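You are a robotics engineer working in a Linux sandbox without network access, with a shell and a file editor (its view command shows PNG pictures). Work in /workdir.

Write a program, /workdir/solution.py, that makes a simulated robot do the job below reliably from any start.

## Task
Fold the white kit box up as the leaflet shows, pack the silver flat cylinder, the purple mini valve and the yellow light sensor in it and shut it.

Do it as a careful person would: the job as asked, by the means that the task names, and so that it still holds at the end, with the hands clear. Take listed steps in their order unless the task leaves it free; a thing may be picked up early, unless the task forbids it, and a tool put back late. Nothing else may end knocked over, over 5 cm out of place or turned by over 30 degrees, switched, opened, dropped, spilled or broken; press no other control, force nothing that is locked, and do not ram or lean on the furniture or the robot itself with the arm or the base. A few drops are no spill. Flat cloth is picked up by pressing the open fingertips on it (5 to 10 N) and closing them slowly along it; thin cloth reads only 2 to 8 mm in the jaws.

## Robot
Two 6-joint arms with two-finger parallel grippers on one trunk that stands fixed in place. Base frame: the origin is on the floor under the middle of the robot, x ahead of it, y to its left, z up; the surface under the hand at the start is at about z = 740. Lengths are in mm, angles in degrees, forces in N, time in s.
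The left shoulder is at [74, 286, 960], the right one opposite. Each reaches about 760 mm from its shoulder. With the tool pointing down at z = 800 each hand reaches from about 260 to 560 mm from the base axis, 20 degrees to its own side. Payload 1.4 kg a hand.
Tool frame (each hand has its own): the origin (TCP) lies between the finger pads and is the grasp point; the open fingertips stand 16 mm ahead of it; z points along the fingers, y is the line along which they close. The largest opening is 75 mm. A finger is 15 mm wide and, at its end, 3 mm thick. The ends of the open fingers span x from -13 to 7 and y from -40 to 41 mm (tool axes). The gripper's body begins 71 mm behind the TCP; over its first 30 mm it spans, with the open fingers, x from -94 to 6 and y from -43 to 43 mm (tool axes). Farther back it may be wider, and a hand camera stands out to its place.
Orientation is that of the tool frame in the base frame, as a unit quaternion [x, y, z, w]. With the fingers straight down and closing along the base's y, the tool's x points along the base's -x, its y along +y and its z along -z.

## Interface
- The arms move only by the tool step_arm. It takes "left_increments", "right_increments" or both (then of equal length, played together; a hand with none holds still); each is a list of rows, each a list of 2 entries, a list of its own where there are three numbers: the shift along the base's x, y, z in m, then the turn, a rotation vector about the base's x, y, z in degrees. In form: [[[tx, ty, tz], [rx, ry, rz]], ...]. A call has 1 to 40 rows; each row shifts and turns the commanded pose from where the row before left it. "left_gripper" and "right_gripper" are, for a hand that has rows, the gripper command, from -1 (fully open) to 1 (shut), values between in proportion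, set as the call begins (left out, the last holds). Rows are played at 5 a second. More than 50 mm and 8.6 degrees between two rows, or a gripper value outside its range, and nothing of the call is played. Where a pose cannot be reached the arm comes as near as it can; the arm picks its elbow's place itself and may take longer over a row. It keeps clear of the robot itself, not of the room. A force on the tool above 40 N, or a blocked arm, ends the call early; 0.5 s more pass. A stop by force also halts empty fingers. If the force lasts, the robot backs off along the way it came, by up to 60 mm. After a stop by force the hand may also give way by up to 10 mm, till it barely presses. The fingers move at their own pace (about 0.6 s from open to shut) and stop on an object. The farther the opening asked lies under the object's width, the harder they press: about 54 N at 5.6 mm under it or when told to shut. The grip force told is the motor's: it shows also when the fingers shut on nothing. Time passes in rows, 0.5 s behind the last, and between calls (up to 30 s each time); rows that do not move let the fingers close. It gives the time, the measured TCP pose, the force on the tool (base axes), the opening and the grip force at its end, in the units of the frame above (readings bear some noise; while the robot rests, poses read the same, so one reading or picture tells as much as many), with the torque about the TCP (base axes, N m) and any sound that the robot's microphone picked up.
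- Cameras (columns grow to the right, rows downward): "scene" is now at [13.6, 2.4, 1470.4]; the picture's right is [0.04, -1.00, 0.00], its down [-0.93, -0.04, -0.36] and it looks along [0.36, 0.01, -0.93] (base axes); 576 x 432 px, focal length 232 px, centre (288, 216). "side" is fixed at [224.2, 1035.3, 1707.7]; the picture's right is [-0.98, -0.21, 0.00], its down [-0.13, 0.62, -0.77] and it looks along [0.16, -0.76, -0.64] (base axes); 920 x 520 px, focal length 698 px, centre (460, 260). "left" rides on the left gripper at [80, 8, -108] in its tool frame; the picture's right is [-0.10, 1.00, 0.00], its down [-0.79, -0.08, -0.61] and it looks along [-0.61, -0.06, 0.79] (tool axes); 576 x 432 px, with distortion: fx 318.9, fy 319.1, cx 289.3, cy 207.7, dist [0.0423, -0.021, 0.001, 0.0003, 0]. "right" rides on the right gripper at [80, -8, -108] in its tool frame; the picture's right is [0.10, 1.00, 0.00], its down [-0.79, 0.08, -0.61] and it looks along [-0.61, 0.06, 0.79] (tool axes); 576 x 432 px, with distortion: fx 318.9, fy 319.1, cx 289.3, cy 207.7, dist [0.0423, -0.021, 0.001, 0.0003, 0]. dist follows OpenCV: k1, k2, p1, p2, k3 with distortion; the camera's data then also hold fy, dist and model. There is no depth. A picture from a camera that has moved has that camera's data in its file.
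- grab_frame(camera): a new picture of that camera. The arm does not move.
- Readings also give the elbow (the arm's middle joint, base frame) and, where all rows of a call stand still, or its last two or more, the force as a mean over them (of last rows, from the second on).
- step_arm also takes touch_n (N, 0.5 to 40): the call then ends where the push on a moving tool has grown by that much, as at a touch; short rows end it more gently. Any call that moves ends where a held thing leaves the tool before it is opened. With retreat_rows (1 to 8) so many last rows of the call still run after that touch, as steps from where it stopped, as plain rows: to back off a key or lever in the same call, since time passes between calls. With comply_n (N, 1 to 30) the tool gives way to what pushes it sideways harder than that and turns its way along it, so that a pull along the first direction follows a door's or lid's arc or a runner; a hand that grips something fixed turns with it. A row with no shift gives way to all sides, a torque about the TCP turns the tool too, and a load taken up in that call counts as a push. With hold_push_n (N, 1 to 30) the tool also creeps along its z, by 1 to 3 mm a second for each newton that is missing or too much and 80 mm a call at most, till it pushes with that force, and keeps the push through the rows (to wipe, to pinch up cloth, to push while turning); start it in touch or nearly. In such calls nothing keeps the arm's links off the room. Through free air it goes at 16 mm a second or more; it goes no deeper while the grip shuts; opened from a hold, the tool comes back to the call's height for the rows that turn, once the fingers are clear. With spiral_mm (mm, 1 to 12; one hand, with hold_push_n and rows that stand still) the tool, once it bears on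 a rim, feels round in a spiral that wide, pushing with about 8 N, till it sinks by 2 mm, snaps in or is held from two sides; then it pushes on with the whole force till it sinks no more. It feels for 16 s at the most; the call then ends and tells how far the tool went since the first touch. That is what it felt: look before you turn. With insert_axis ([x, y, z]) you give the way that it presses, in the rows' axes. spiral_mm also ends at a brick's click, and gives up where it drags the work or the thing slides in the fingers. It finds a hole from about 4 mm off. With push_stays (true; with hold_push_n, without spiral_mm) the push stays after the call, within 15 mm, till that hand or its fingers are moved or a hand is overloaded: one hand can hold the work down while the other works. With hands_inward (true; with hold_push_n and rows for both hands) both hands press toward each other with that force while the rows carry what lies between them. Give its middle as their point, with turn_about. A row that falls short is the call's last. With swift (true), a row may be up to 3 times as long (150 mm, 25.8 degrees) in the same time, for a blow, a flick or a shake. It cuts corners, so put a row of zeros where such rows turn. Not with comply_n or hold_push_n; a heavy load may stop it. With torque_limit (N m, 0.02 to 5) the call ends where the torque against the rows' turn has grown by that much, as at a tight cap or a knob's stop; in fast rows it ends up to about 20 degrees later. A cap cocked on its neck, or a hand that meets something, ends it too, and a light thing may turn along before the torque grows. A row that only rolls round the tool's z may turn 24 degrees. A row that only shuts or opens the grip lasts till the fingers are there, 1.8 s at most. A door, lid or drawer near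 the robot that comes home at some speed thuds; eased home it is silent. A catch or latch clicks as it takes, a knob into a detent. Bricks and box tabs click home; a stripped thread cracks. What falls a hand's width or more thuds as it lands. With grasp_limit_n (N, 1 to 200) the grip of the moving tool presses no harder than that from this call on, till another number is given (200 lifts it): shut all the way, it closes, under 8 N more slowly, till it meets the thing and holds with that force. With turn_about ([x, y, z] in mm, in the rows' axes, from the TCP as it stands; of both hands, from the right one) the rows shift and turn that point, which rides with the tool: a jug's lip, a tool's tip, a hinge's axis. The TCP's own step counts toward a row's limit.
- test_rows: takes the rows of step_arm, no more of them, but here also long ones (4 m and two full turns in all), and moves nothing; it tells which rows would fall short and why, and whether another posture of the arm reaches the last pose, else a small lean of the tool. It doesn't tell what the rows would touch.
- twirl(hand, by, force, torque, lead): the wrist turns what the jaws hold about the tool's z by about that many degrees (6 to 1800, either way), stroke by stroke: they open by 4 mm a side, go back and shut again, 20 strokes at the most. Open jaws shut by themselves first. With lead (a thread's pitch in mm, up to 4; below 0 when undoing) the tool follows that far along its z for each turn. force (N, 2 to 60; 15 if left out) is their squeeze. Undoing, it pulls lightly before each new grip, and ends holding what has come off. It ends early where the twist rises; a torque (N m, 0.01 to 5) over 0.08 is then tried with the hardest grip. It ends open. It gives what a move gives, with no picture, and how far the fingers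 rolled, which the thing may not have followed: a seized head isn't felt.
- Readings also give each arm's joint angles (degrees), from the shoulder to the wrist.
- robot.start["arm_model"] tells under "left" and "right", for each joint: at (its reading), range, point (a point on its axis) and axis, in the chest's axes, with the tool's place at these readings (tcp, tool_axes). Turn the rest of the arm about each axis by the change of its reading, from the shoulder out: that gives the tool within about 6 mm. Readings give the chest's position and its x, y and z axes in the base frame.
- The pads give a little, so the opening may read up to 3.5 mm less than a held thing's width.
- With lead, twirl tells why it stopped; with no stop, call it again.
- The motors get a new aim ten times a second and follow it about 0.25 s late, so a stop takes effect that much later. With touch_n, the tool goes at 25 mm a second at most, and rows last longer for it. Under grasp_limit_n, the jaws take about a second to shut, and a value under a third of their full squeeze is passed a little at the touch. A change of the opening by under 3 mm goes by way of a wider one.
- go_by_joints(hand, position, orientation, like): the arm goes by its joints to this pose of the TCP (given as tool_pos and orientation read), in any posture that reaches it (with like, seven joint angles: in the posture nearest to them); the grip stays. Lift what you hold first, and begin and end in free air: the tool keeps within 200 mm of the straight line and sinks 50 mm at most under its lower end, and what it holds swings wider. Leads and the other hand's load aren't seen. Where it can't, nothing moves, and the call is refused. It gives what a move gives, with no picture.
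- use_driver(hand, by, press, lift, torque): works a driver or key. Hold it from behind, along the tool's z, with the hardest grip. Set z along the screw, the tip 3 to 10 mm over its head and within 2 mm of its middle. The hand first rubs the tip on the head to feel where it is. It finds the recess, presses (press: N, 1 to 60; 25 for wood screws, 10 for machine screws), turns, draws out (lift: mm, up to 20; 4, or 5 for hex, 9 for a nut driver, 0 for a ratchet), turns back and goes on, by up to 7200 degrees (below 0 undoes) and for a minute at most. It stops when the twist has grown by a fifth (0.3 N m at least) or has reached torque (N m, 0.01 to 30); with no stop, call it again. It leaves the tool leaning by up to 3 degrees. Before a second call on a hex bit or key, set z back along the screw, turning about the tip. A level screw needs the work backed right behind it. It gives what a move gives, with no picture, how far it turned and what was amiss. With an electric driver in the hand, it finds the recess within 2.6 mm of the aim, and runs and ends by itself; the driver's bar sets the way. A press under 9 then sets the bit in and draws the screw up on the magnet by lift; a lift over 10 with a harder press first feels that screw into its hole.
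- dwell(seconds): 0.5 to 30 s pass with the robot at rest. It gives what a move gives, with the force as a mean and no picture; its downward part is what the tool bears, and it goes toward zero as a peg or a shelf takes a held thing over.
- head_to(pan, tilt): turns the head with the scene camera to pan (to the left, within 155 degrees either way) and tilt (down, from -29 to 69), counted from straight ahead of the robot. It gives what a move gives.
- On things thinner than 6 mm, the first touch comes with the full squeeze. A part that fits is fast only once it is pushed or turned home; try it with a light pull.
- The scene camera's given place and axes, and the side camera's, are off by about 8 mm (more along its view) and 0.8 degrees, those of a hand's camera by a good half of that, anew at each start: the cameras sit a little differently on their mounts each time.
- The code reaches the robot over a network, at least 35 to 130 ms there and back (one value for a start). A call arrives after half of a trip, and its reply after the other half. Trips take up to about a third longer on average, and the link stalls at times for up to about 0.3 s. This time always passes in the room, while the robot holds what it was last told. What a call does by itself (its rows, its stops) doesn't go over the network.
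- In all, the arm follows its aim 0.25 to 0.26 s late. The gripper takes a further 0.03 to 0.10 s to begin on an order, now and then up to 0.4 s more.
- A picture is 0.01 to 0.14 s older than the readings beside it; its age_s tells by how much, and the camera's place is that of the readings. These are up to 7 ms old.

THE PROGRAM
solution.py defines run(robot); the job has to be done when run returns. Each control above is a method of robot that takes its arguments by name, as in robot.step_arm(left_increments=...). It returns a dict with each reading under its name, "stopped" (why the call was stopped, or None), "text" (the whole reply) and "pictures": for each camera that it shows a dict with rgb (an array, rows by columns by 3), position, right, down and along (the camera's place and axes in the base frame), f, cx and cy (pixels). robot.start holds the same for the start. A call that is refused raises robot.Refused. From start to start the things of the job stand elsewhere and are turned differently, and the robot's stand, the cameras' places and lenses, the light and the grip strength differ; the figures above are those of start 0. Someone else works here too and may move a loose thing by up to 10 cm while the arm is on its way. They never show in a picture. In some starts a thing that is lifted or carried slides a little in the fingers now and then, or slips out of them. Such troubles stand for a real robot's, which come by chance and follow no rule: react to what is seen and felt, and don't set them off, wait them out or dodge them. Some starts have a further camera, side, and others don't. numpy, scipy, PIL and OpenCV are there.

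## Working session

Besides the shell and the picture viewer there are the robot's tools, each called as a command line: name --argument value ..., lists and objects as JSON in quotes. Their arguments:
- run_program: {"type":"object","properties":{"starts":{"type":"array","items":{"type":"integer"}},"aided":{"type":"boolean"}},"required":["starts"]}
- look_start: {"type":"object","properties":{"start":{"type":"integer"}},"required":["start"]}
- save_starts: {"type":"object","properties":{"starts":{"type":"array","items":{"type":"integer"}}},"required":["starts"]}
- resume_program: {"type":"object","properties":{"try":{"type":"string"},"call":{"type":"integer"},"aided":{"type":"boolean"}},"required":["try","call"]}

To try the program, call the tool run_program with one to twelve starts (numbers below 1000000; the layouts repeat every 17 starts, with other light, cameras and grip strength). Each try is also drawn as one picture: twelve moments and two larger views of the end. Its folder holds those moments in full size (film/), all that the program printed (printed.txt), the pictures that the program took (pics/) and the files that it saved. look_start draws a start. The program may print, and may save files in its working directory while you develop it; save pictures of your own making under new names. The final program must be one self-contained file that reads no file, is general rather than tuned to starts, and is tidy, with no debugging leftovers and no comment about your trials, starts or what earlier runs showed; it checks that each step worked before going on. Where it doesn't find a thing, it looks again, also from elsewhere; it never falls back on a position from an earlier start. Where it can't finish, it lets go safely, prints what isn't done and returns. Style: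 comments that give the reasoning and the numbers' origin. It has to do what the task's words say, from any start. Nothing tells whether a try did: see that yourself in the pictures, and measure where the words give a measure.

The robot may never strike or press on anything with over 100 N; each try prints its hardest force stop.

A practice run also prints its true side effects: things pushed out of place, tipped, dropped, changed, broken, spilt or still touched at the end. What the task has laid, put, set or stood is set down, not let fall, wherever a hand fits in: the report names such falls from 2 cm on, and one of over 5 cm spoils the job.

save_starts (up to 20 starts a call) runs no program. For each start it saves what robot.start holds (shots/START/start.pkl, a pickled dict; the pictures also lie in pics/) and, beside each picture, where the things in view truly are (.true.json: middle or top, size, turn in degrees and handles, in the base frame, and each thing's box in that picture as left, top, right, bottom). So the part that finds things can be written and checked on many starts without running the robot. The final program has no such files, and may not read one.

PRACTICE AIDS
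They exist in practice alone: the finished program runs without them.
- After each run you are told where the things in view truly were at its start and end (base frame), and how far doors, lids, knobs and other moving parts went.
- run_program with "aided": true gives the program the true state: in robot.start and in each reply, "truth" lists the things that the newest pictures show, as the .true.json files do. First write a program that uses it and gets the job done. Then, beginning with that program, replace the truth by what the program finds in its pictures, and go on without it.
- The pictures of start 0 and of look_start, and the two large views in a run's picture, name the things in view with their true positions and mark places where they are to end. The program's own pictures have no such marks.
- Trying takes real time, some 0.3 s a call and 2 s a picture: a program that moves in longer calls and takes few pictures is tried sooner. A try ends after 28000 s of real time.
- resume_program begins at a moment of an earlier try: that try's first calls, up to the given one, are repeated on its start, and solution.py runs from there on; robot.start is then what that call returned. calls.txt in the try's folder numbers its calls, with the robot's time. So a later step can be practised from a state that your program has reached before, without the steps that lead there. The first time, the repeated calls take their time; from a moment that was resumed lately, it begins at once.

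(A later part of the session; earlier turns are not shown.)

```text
truly, parts that move: white kit box back wall turns from 90 (shut) to 0 (open) degrees: -0 at the start, -0 to -0 on the way, -0 at the end; white kit box left back ear turns from 90 (shut) to 0 (open) degrees: 0 at the start, 0 to 0 on the way, 0 at the end; white kit box lid turns from 90 (shut) to 0 (open) degrees: 0 at the start, 0 to 0 on the way, 0 at the end; white kit box left lid wing turns from 90 (shut) to 0 (open) degrees: 0 at the start, 0 to 0 on the way, 0 at the end; white kit box right back ear turns from 90 (shut) to 0 (open) degrees: 0 at the start, 0 to 0 on the way, 0 at the end; white kit box left side turns from 90 (shut) to 0 (open) degrees: 0 at the start, 0 to 0 on the way, 0 at the end; white kit box right lid wing turns from 90 (shut) to 0 (open) degrees: 0 at the start, 0 to 0 on the way, 0 at the end; white kit box inner wall turns from 90 (shut) to 0 (open) degrees: 0 at the start, 0 to 0 on the way, 0 at the end

start 7: the program ran to its end; ended at 38 s after 18 calls; force stops 0; side effects: none; picture: runs/054_start7/film.png
truly, at the start (base frame, mm): white kit box middle [324.0, -52.0, 741.0], turned 33.0 degrees; silver flat cylinder middle [463.0, 328.0, 749.0], turned -22.0 degrees; white kit box inside top [323.0, -51.0, 743.0], turned 33.0 degrees; purple mini valve middle [412.0, -339.0, 749.0], turned 96.0 degrees; yellow light sensor middle [331.0, -421.0, 749.0], turned 110.0 degrees; white kit box back wall middle [267.0, 37.0, 741.0], turned to -0.0 degrees (shut 90.0, open 0.0); white kit box left back ear middle [170.0, -26.0, 741.0], turned to 0.0 degrees (shut 90.0, open 0.0); white kit box lid middle [213.0, 121.0, 741.0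], turned to -0.0 degrees (shut 90.0, open 0.0); white kit box right back ear middle [365.0, 99.0, 741.0], turned to 0.0 degrees (shut 90.0, open 0.0); white kit box left side middle [227.0, -115.0, 741.0], turned to 0.0 degrees (shut 90.0, open 0.0); white kit box left front ear middle [285.0, -205.0, 741.0], turned to -0.0 degrees (shut 90.0, open 0.0); white kit box right side middle [422.0, 10.0, 741.0], turned to 0.0 degrees (shut 90.0, open 0.0); white kit box left lid wing middle [122.0, 67.0, 741.0], turned to 0.0 degrees (shut 90.0, open 0.0); white kit box right lid wing middle [300.0, 181.0, 741.0], turned to 0.0 degrees (shut 90.0, open 0.0); white kit box inner wall middle [411.0, -187.0, 741.0], turned to -0.0 degrees (shut 90.0, open 0.0); white kit box wall top middle [396.0, -164.0, 741.0], turned to -0.0 degrees (shut 90.0, open 0.0)
truly, at the end (base frame, mm): white kit box middle [324.0, -52.0, 741.0], turned 33.0 degrees; silver flat cylinder middle [463.0, 328.0, 749.0], turned -22.0 degrees; white kit box inside top [323.0, -51.0, 743.0], turned 33.0 degrees; purple mini valve middle [412.0, -339.0, 749.0], turned 96.0 degrees; yellow light sensor middle [331.0, -421.0, 749.0], turned 110.0 degrees; white kit box right lid wing middle [300.0, 181.0, 741.0], turned to 0.0 degrees (shut 90.0, open 0.0); white kit box left front ear middle [285.0, -205.0, 741.0], turned to -0.0 degrees (shut 90.0, open 0.0); white kit box right back ear middle [365.0, 99.0, 741.0], turned to 0.0 degrees (shut 90.0, open 0.0); white kit box inner wall middle [411.0, -187.0, 741.0], turned to -0.0 degrees (shut 90.0, open 0.0); white kit box wall top middle [396.0, -164.0, 741.0], turned to -0.0 degrees (shut 90.0, open 0.0); white kit box front wall middle [381.0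, -141.0, 741.0], turned to -0.0 degrees (shut 90.0, open 0.0); box leaflet middle [627.0, 15.0, 873.0], turned -73.0 degrees; white kit box right side middle [422.0, 10.0, 741.0], turned to 0.0 degrees (shut 90.0, open 0.0); white kit box lid middle [213.0, 121.0, 741.0], turned to -0.0 degrees (shut 90.0, open 0.0); white kit box lid flap middle [161.0, 202.0, 741.0], turned to 0.0 degrees (shut 90.0, open 0.0); white kit box left side middle [227.0, -115.0, 741.0], turned to 0.0 degrees (shut 90.0, open 0.0)
truly, parts that move: white kit box back wall turns from 90 (shut) to 0 (open) degrees: -0 at the start, -0 to -0 on the way, -0 at the end; white kit box left back ear turns from 90 (shut) to 0 (open) degrees: 0 at the start, 0 to 0 on the way, 0 at the end; white kit box lid turns from 90 (shut) to 0 (open) degrees: -0 at the start, -0 to -0 on the way, -0 at the end; white kit box right back ear turns from 90 (shut) to 0 (open) degrees: 0 at the start, 0 to 0 on the way, 0 at the end; white kit box left side turns from 90 (shut) to 0 (open) degrees: 0 at the start, 0 to 0 on the way, 0 at the end; white kit box left front ear turns from 90 (shut) to 0 (open) degrees: -0 at the start, -0 to -0 on the way, -0 at the end; white kit box right side turns from 90 (shut) to 0 (open) degrees: 0 at the start, 0 to 0 on the way, 0 at the end; white kit box left lid wing turns from 90 (shut) to 0 (open) degrees: 0 at the start, 0 to 0 on the way, 0 at the end

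start 8: the program ran to its end; ended at 25 s after 13 calls; force stops 0; side effects: none; picture: runs/054_start8/film.png
truly, at the start (base frame, mm): white kit box middle [514.0, 21.0, 741.0], turned 19.0 degrees; silver flat cylinder middle [426.0, 498.0, 749.0], turned 175.0 degrees; white kit box inside top [513.0, 23.0, 743.0], turned 19.0 degrees; purple mini valve middle [614.0, -292.0, 749.0], turned 3.0 degrees; yellow light sensor middle [417.0, -302.0, 749.0], turned 24.0 degrees; white kit box left front ear middle [439.0, -118.0, 741.0], turned to -0.0 degrees (shut 90.0, open 0.0); white kit box left side middle [404.0, -17.0, 741.0], turned to 0.0 degrees (shut 90.0, open 0.0); white kit box left back ear middle [370.0, 83.0, 741.0], turned to 0.0 degrees (shut 90.0, open 0.0); white kit box left lid wing middle [346.0, 185.0, 741.0], turned to 0.0 degrees (shut 90.0, open 0.0); white kit box front wall middle [548.0, -79.0, 741.0], turned to -0.0 degrees (shut 90.0, open 0.0); white kit box wall top middle [557.0, -105.0, 741.0], turned to -0.0 degrees (shut 90.0, open 0.0); white kit box back wall middle [479.0, 121.0, 741.0], turned to -0.0 degrees (shut 90.0, open 0.0); white kit box inner wall middle [566.0, -130.0, 741.0], turned to 0.0 degrees (shut 90.0, open 0.0); white kit box lid middle [446.0, 216.0, 741.0], turned to 0.0 degrees (shut 90.0, open 0.0); white kit box lid flap middle [415.0, 307.0, 741.0], turned to 0.0 degrees (shut 90.0, open 0.0); white kit box right lid wing middle [545.0, 253.0, 741.0], turned to 0.0 degrees (shut 90.0, open 0.0)
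truly, at the end (base frame, mm): white kit box middle [514.0, 21.0, 741.0], turned 19.0 degrees; silver flat cylinder middle [380.0, 545.0, 749.0], turned 180.0 degrees; white kit box inside top [513.0, 23.0, 743.0], turned 19.0 degrees; purple mini valve middle [614.0, -292.0, 749.0], turned 3.0 degrees; yellow light sensor middle [417.0, -302.0, 749.0], turned 24.0 degrees; white kit box inner wall middle [566.0, -130.0, 741.0], turned to 0.0 degrees (shut 90.0, open 0.0); white kit box wall top middle [557.0, -105.0, 741.0], turned to -0.0 degrees (shut 90.0, open 0.0); white kit box front wall middle [548.0, -79.0, 741.0], turned to -0.0 degrees (shut 90.0, open 0.0); white kit box left front ear middle [439.0, -118.0, 741.0], turned to -0.0 degrees (shut 90.0, open 0.0); white kit box lid flap middle [415.0, 307.0, 741.0], turned to 0.0 degrees (shut 90.0, open 0.0); white kit box right front ear middle [658.0, -43.0, 741.0], turned to -0.0 degrees (shut 90.0, open 0.0); white kit box right lid wing middle [545.0, 253.0, 741.0], turned to 0.0 degrees (shut 90.0, open 0.0); white kit box lid middle [446.0, 216.0, 741.0], turned to 0.0 degrees (shut 90.0, open 0.0); white kit box left side middle [404.0, -17.0, 741.0], turned to 0.0 degrees (shut 90.0, open 0.0); white kit box right side middle [623.0, 59.0, 741.0], turned to 0.0 degrees (shut 90.0, open 0.0); white kit box left lid wing middle [346.0, 185.0, 741.0], turned to 0.0 degrees (shut 90.0, open 0.0)
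truly, parts that move: white kit box left front ear turns from 90 (shut) to 0 (open) degrees: -0 at the start, -0 to -0 on the way, -0 at the end; white kit box left side turns from 90 (shut) to 0 (open) degrees: 0 at the start, 0 to 0 on the way, 0 at the end; white kit box left back ear turns from 90 (shut) to 0 (open) degrees: 0 at the start, 0 to 0 on the way, 0 at the end; white kit box left lid wing turns from 90 (shut) to 0 (open) degrees: 0 at the start, 0 to 0 on the way, 0 at the end; white kit box front wall turns from 90 (shut) to 0 (open) degrees: -0 at the start, -0 to -0 on the way, -0 at the end; white kit box wall top turns from 90 (shut) to 0 (open) degrees: -0 at the start, -0 to -0 on the way, -0 at the end; white kit box back wall turns from 90 (shut) to 0 (open) degrees: -0 at the start, -0 to -0 on the way, -0 at the end; white kit box inner wall turns from 90 (shut) to 0 (open) degrees: 0 at the start, 0 to 0 on the way, 0 at the end

start 11: the program ran to its end; ended at 34 s after 18 calls; force stops 0; side effects: none; picture: runs/054_start11/film.png
truly, at the start (base frame, mm): white kit box middle [479.0, -99.0, 741.0], turned -136.0 degrees; silver flat cylinder middle [380.0, 427.0, 749.0], turned -16.0 degrees; white kit box inside top [480.0, -100.0, 743.0], turned -136.0 degrees; purple mini valve middle [409.0, -312.0, 749.0], turned -151.0 degrees; yellow light sensor middle [374.0, -413.0, 749.0], turned 142.0 degrees; white kit box inner wall middle [367.0, 16.0, 741.0], turned to 0.0 degrees (shut 90.0, open 0.0); white kit box wall top middle [386.0, -4.0, 741.0], turned to -0.0 degrees (shut 90.0, open 0.0); white kit box right side middle [396.0, -180.0, 741.0], turned to 0.0 degrees (shut 90.0, open 0.0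); white kit box front wall middle [405.0, -23.0, 741.0], turned to -0.0 degrees (shut 90.0, open 0.0); white kit box right front ear middle [321.0, -103.0, 741.0], turned to -0.0 degrees (shut 90.0, open 0.0); white kit box left front ear middle [486.0, 59.0, 741.0], turned to -0.0 degrees (shut 90.0, open 0.0); white kit box right back ear middle [470.0, -255.0, 741.0], turned to 0.0 degrees (shut 90.0, open 0.0); white kit box back wall middle [553.0, -174.0, 741.0], turned to -0.0 degrees (shut 90.0, open 0.0); white kit box left side middle [561.0, -18.0, 741.0], turned to 0.0 degrees (shut 90.0, open 0.0); white kit box right lid wing middle [550.0, -322.0, 741.0], turned to 0.0 degrees (shut 90.0, open 0.0); white kit box lid middle [623.0, -246.0, 741.0], turned to 0.0 degrees (shut 90.0, open 0.0)
truly, at the end (base frame, mm): white kit box middle [479.0, -99.0, 741.0], turned -136.0 degrees; silver flat cylinder middle [380.0, 427.0, 749.0], turned -16.0 degrees; white kit box inside top [480.0, -100.0, 743.0], turned -136.0 degrees; purple mini valve middle [409.0, -312.0, 749.0], turned -151.0 degrees; yellow light sensor middle [374.0, -413.0, 749.0], turned 142.0 degrees; white kit box right back ear middle [470.0, -255.0, 741.0], turned to 0.0 degrees (shut 90.0, open 0.0); white kit box right lid wing middle [550.0, -322.0, 741.0], turned to 0.0 degrees (shut 90.0, open 0.0); white kit box right side middle [396.0, -180.0, 741.0], turned to 0.0 degrees (shut 90.0, open 0.0); white kit box back wall middle [553.0, -174.0, 741.0], turned to -0.0 degrees (shut 90.0, open 0.0); white kit box lid middle [623.0, -246.0, 741.0], turned to 0.0 degrees (shut 90.0, open 0.0); white kit box right front ear middle [321.0, -103.0, 741.0], turned to -0.0 degrees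 (shut 90.0, open 0.0); white kit box lid flap middle [690.0, -314.0, 741.0], turned to 0.0 degrees (shut 90.0, open 0.0); white kit box front wall middle [405.0, -23.0, 741.0], turned to -0.0 degrees (shut 90.0, open 0.0); white kit box left front ear middle [486.0, 59.0, 741.0], turned to -0.0 degrees (shut 90.0, open 0.0); white kit box left lid wing middle [701.0, -174.0, 741.0], turned to 0.0 degrees (shut 90.0, open 0.0); white kit box wall top middle [386.0, -4.0, 741.0], turned to -0.0 degrees (shut 90.0, open 0.0)
truly, parts that move: white kit box inner wall turns from 90 (shut) to 0 (open) degrees: 0 at the start, 0 to 0 on the way, 0 at the end; white kit box wall top turns from 90 (shut) to 0 (open) degrees: -0 at the start, -0 to -0 on the way, -0 at the end; white kit box right side turns from 90 (shut) to 0 (open) degrees: 0 at the start, 0 to 0 on the way, 0 at the end; white kit box front wall turns from 90 (shut) to 0 (open) degrees: -0 at the start, -0 to -0 on the way, -0 at the end; white kit box right front ear turns from 90 (shut) to 0 (open) degrees: -0 at the start, -0 to -0 on the way, -0 at the end; white kit box left front ear turns from 90 (shut) to 0 (open) degrees: -0 at the start, -0 to -0 on the way, -0 at the end; white kit box right back ear turns from 90 (shut) to 0 (open) degrees: 0 at the start, 0 to 0 on the way, 0 at the end; white kit box back wall turns from 90 (shut) to 0 (open) degrees: -0 at the start, -0 to -0 on the way, -0 at the end

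start 12: the program ran to its end; ended at 39 s after 18 calls; force stops 0; side effects: none; picture: runs/054_start12/film.png
truly, at the start (base frame, mm): white kit box middle [368.0, -83.0, 741.0], turned 25.0 degrees; silver flat cylinder middle [475.0, 228.0, 749.0], turned 171.0 degrees; white kit box inside top [367.0, -82.0, 743.0], turned 25.0 degrees; purple mini valve middle [423.0, -385.0, 749.0], turned 94.0 degrees; yellow light sensor middle [324.0, -333.0, 749.0], turned 62.0 degrees; white kit box back wall middle [323.0, 12.0, 741.0], turned to -0.0 degrees (shut 90.0, open 0.0); white kit box lid middle [280.0, 103.0, 741.0], turned to -0.0 degrees (shut 90.0, open 0.0); white kit box left lid wing middle [183.0, 61.0, 741.0], turned to 0.0 degrees (shut 90.0, open 0.0); white kit box left back ear middle [219.0, -37.0, 741.0], turned to 0.0 degrees (shut 90.0, open 0.0); white kit box right lid wing middle [374.0, 151.0, 741.0], turned to 0.0 degrees (shut 90.0, open 0.0); white kit box lid flap middle [239.0, 190.0, 741.0], turned to 0.0 degrees (shut 90.0, open 0.0); white kit box right back ear middle [428.0, 61.0, 741.0], turned to 0.0 degrees (shut 90.0, open 0.0); white kit box left front ear middle [309.0, -230.0, 741.0], turned to -0.0 degrees (shut 90.0, open 0.0); white kit box left side middle [263.0, -133.0, 741.0], turned to 0.0 degrees (shut 90.0, open 0.0); white kit box right side middle [473.0, -34.0, 741.0], turned to 0.0 degrees (shut 90.0, open 0.0); white kit box wall top middle [425.0, -204.0, 741.0], turned to -0.0 degrees (shut 90.0, open 0.0)
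truly, at the end (base frame, mm): white kit box middle [368.0, -83.0, 741.0], turned 25.0 degrees; silver flat cylinder middle [475.0, 228.0, 749.0], turned 171.0 degrees; white kit box inside top [367.0, -82.0, 743.0], turned 25.0 degrees; purple mini valve middle [429.0, -459.0, 749.0], turned 112.0 degrees; yellow light sensor middle [324.0, -333.0, 749.0], turned 62.0 degrees; white kit box left front ear middle [309.0, -230.0, 741.0], turned to -0.0 degrees (shut 90.0, open 0.0); white kit box right lid wing middle [374.0, 151.0, 741.0], turned to 0.0 degrees (shut 90.0, open 0.0); white kit box inner wall middle [436.0, -228.0, 741.0], turned to -0.0 degrees (shut 90.0, open 0.0); white kit box wall top middle [425.0, -204.0, 741.0], turned to -0.0 degrees (shut 90.0, open 0.0); white kit box right back ear middle [428.0, 61.0, 741.0], turned to 0.0 degrees (shut 90.0, open 0.0); white kit box front wall middle [413.0, -179.0, 741.0], turned to -0.0 degrees (shut 90.0, open 0.0); white kit box left side middle [263.0, -133.0, 741.0], turned to 0.0 degrees (shut 90.0, open 0.0); white kit box lid middle [280.0, 103.0, 741.0], turned to -0.0 degrees (shut 90.0, open 0.0); white kit box lid flap middle [239.0, 190.0, 741.0], turned to 0.0 degrees (shut 90.0, open 0.0); white kit box right side middle [473.0, -34.0, 741.0], turned to 0.0 degrees (shut 90.0, open 0.0); white kit box back wall middle [323.0, 12.0, 741.0], turned to -0.0 degrees (shut 90.0, open 0.0)
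truly, parts that move: white kit box back wall turns from 90 (shut) to 0 (open) degrees: -0 at the start, -0 to -0 on the way, -0 at the end; white kit box lid turns from 90 (shut) to 0 (open) degrees: -0 at the start, -0 to -0 on the way, -0 at the end; white kit box left lid wing turns from 90 (shut) to 0 (open) degrees: 0 at the start, 0 to 0 on the way, 0 at the end; white kit box left back ear turns from 90 (shut) to 0 (open) degrees: 0 at the start, 0 to 0 on the way, 0 at the end; white kit box right lid wing turns from 90 (shut) to 0 (open) degrees: 0 at the start, 0 to 0 on the way, 0 at the end; white kit box lid flap turns from 90 (shut) to 0 (open) degrees: 0 at the start, 0 to 0 on the way, 0 at the end; white kit box right back ear turns from 90 (shut) to 0 (open) degrees: 0 at the start, 0 to 0 on the way, 0 at the end; white kit box left front ear turns from 90 (shut) to 0 (open) degrees: -0 at the start, -0 to -0 on the way, -0 at the end

start 14: the program ran to its end; ended at 37 s after 18 calls; force stops 0; side effects: none; picture: runs/054_start14/film.png
truly, at the start (base frame, mm): white kit box middle [322.0, -9.0, 741.0], turned -138.0 degrees; silver flat cylinder middle [317.0, 239.0, 749.0], turned -30.0 degrees; white kit box inside top [323.0, -10.0, 743.0], turned -138.0 degrees; purple mini valve middle [470.0, -418.0, 749.0], turned -152.0 degrees; yellow light sensor middle [377.0, -485.0, 749.0], turned -18.0 degrees; white kit box front wall middle [251.0, 70.0, 741.0], turned to -0.0 degrees (shut 90.0, open 0.0); white kit box wall top middle [233.0, 90.0, 741.0], turned to -0.0 degrees (shut 90.0, open 0.0); white kit box inner wall middle [215.0, 110.0, 741.0], turned to 0.0 degrees (shut 90.0, open 0.0);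 white kit box right front ear middle [164.0, -7.0, 741.0], turned to -0.0 degrees (shut 90.0, open 0.0); white kit box right side middle [237.0, -86.0, 741.0], turned to 0.0 degrees (shut 90.0, open 0.0); white kit box left front ear middle [335.0, 149.0, 741.0], turned to -0.0 degrees (shut 90.0, open 0.0); white kit box left side middle [408.0, 69.0, 741.0], turned to 0.0 degrees (shut 90.0, open 0.0); white kit box back wall middle [393.0, -87.0, 741.0], turned to -0.0 degrees (shut 90.0, open 0.0); white kit box right lid wing middle [385.0, -234.0, 741.0], turned to 0.0 degrees (shut 90.0, open 0.0); white kit box right back ear middle [307.0, -164.0, 741.0], turned to 0.0 degrees (shut 90.0, open 0.0); white kit box left back ear middle [478.0, -9.0, 741.0], turned to 0.0 degrees (shut 90.0, open 0.0)
truly, at the end (base frame, mm): white kit box middle [322.0, -9.0, 741.0], turned -138.0 degrees; silver flat cylinder middle [317.0, 239.0, 749.0], turned -30.0 degrees; white kit box inside top [323.0, -10.0, 743.0], turned -138.0 degrees; purple mini valve middle [470.0, -418.0, 749.0], turned -152.0 degrees; yellow light sensor middle [377.0, -485.0, 749.0], turned -18.0 degrees; white kit box left front ear middle [335.0, 149.0, 741.0], turned to -0.0 degrees (shut 90.0, open 0.0); white kit box inner wall middle [215.0, 110.0, 741.0], turned to 0.0 degrees (shut 90.0, open 0.0); white kit box wall top middle [233.0, 90.0, 741.0], turned to -0.0 degrees (shut 90.0, open 0.0); white kit box front wall middle [251.0, 70.0, 741.0], turned to -0.0 degrees (shut 90.0, open 0.0); white kit box left side middle [408.0, 69.0, 741.0], turned to 0.0 degrees (shut 90.0, open 0.0); white kit box right lid wing middle [385.0, -234.0, 741.0], turned to 0.0 degrees (shut 90.0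, open 0.0); white kit box right front ear middle [164.0, -7.0, 741.0], turned to -0.0 degrees (shut 90.0, open 0.0); white kit box left back ear middle [478.0, -9.0, 741.0], turned to 0.0 degrees (shut 90.0, open 0.0); white kit box lid flap middle [525.0, -232.0, 741.0], turned to 0.0 degrees (shut 90.0, open 0.0); white kit box right back ear middle [307.0, -164.0, 741.0], turned to 0.0 degrees (shut 90.0, open 0.0); box leaflet middle [653.0, 74.0, 873.0], turned -79.0 degrees
truly, parts that move: white kit box front wall turns from 90 (shut) to 0 (open) degrees: -0 at the start, -0 to -0 on the way, -0 at the end; white kit box wall top turns from 90 (shut) to 0 (open) degrees: -0 at the start, -0 to -0 on the way, -0 at the end; white kit box inner wall turns from 90 (shut) to 0 (open) degrees: 0 at the start, 0 to 0 on the way, 0 at the end; white kit box right front ear turns from 90 (shut) to 0 (open) degrees: -0 at the start, -0 to -0 on the way, -0 at the end; white kit box right side turns from 90 (shut) to 0 (open) degrees: 0 at the start, 0 to 0 on the way, 0 at the end; white kit box left front ear turns from 90 (shut) to 0 (open) degrees: -0 at the start, -0 to -0 on the way, -0 at the end; white kit box left side turns from 90 (shut) to 0 (open) degrees: 0 at the start, 0 to 0 on the way, 0 at the end; white kit box back wall turns from 90 (shut) to 0 (open) degrees: -0 at the start, -0 to -0 on the way, -0 at the end

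start 15: the program ran to its end; ended at 38 s after 18 calls; force stops 0; side effects: none; picture: runs/054_start15/film.png
truly, at the start (base frame, mm): white kit box middle [437.0, -46.0, 741.0], turned -165.0 degrees; silver flat cylinder middle [268.0, 185.0, 749.0], turned 145.0 degrees; white kit box inside top [437.0, -48.0, 743.0], turned -165.0 degrees; purple mini valve middle [398.0, -374.0, 749.0], turned 160.0 degrees; yellow light sensor middle [263.0, -436.0, 749.0], turned -113.0 degrees; white kit box right front ear middle [298.0, 29.0, 741.0], turned to -0.0 degrees (shut 90.0, open 0.0); white kit box right side middle [325.0, -75.0, 741.0], turned to 0.0 degrees (shut 90.0, open 0.0); white kit box wall top middle [403.0, 83.0, 741.0], turned to -0.0 degrees (shut 90.0, open 0.0); white kit box front wall middle [410.0, 57.0, 741.0], turned to -0.0 degrees (shut 90.0, open 0.0); white kit box inner wall middle [396.0, 109.0, 741.0], turned to 0.0 degrees (shut 90.0, open 0.0); white kit box right lid wing middle [387.0, -275.0, 741.0], turned to 0.0 degrees (shut 90.0, open 0.0); white kit box right back ear middle [351.0, -177.0, 741.0], turned to 0.0 degrees (shut 90.0, open 0.0); white kit box lid middle [488.0, -246.0, 741.0], turned to 0.0 degrees (shut 90.0, open 0.0); white kit box back wall middle [463.0, -148.0, 741.0], turned to -0.0 degrees (shut 90.0, open 0.0); white kit box left front ear middle [521.0, 87.0, 741.0], turned to -0.0 degrees (shut 90.0, open 0.0); white kit box lid flap middle [512.0, -339.0, 741.0], turned to 0.0 degrees (shut 90.0, open 0.0)
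truly, at the end (base frame, mm): white kit box middle [437.0, -46.0, 741.0], turned -165.0 degrees; silver flat cylinder middle [268.0, 185.0, 749.0], turned 145.0 degrees; white kit box inside top [437.0, -48.0, 743.0], turned -165.0 degrees; purple mini valve middle [398.0, -374.0, 749.0], turned 160.0 degrees; yellow light sensor middle [263.0, -436.0, 749.0], turned -113.0 degrees; white kit box inner wall middle [396.0, 109.0, 741.0], turned to 0.0 degrees (shut 90.0, open 0.0); white kit box right front ear middle [298.0, 29.0, 741.0], turned to -0.0 degrees (shut 90.0, open 0.0); white kit box wall top middle [403.0, 83.0, 741.0], turned to -0.0 degrees (shut 90.0, open 0.0); white kit box front wall middle [410.0, 57.0, 741.0], turned to -0.0 degrees (shut 90.0, open 0.0); white kit box right lid wing middle [387.0, -275.0, 741.0], turned to 0.0 degrees (shut 90.0, open 0.0); white kit box right side middle [325.0, -75.0, 741.0], turned to 0.0 degrees (shut 90.0, open 0.0); white kit box left front ear middle [521.0, 87.0, 741.0], turned to -0.0 degrees (shut 90.0, open 0.0); white kit box lid flap middle [512.0, -339.0, 741.0], turned to 0.0 degrees (shut 90.0, open 0.0); white kit box right back ear middle [351.0, -177.0, 741.0], turned to 0.0 degrees (shut 90.0, open 0.0); white kit box lid middle [488.0, -246.0, 741.0], turned to 0.0 degrees (shut 90.0, open 0.0); white kit box left side middle [549.0, -17.0, 741.0], turned to 0.0 degrees (shut 90.0, open 0.0)
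truly, parts that move: white kit box right front ear turns from 90 (shut) to 0 (open) degrees: -0 at the start, -0 to -0 on the way, -0 at the end; white kit box right side turns from 90 (shut) to 0 (open) degrees: 0 at the start, 0 to 0 on the way, 0 at the end; white kit box wall top turns from 90 (shut) to 0 (open) degrees: -0 at the start, -0 to -0 on the way, -0 at the end; white kit box front wall turns from 90 (shut) to 0 (open) degrees: -0 at the start, -0 to -0 on the way, -0 at the end; white kit box inner wall turns from 90 (shut) to 0 (open) degrees: 0 at the start, 0 to 0 on the way, 0 at the end; white kit box right lid wing turns from 90 (shut) to 0 (open) degrees: 0 at the start, 0 to 0 on the way, 0 at the end; white kit box right back ear turns from 90 (shut) to 0 (open) degrees: 0 at the start, 0 to 0 on the way, 0 at the end; white kit box lid turns from 90 (shut) to 0 (open) degrees: 0 at the start, 0 to 0 on the way, 0 at the end
```

```bash
cd /workdir && ls && wc -l *.py
```

```text
__pycache__
arm.py
calib_outline.py
cam.py
common.py
crop.py
dev.py
dry.py
e.py
e_ears.py
errfit.py
errfit2.py
hingefit.py
kin.py
last
lg
meet.py
meetfit.py
meetfit2.py
mk
model.py
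mont.py
old
pics
runs
shots
solution.py
start0
steps.py
t.py
v
vis.py
   200 arm.py
    68 calib_outline.py
    11 cam.py
    14 common.py
    12 crop.py
     9 dev.py
    69 dry.py
    14 e.py
    10 e_ears.py
    25 errfit.py
    68 errfit2.py
    34 hingefit.py
    46 kin.py
    18 meet.py
    21 meetfit.py
    14 meetfit2.py
    17 model.py
    16 mont.py
   565 solution.py
   182 steps.py
    19 t.py
   108 vis.py
  1540 total
```

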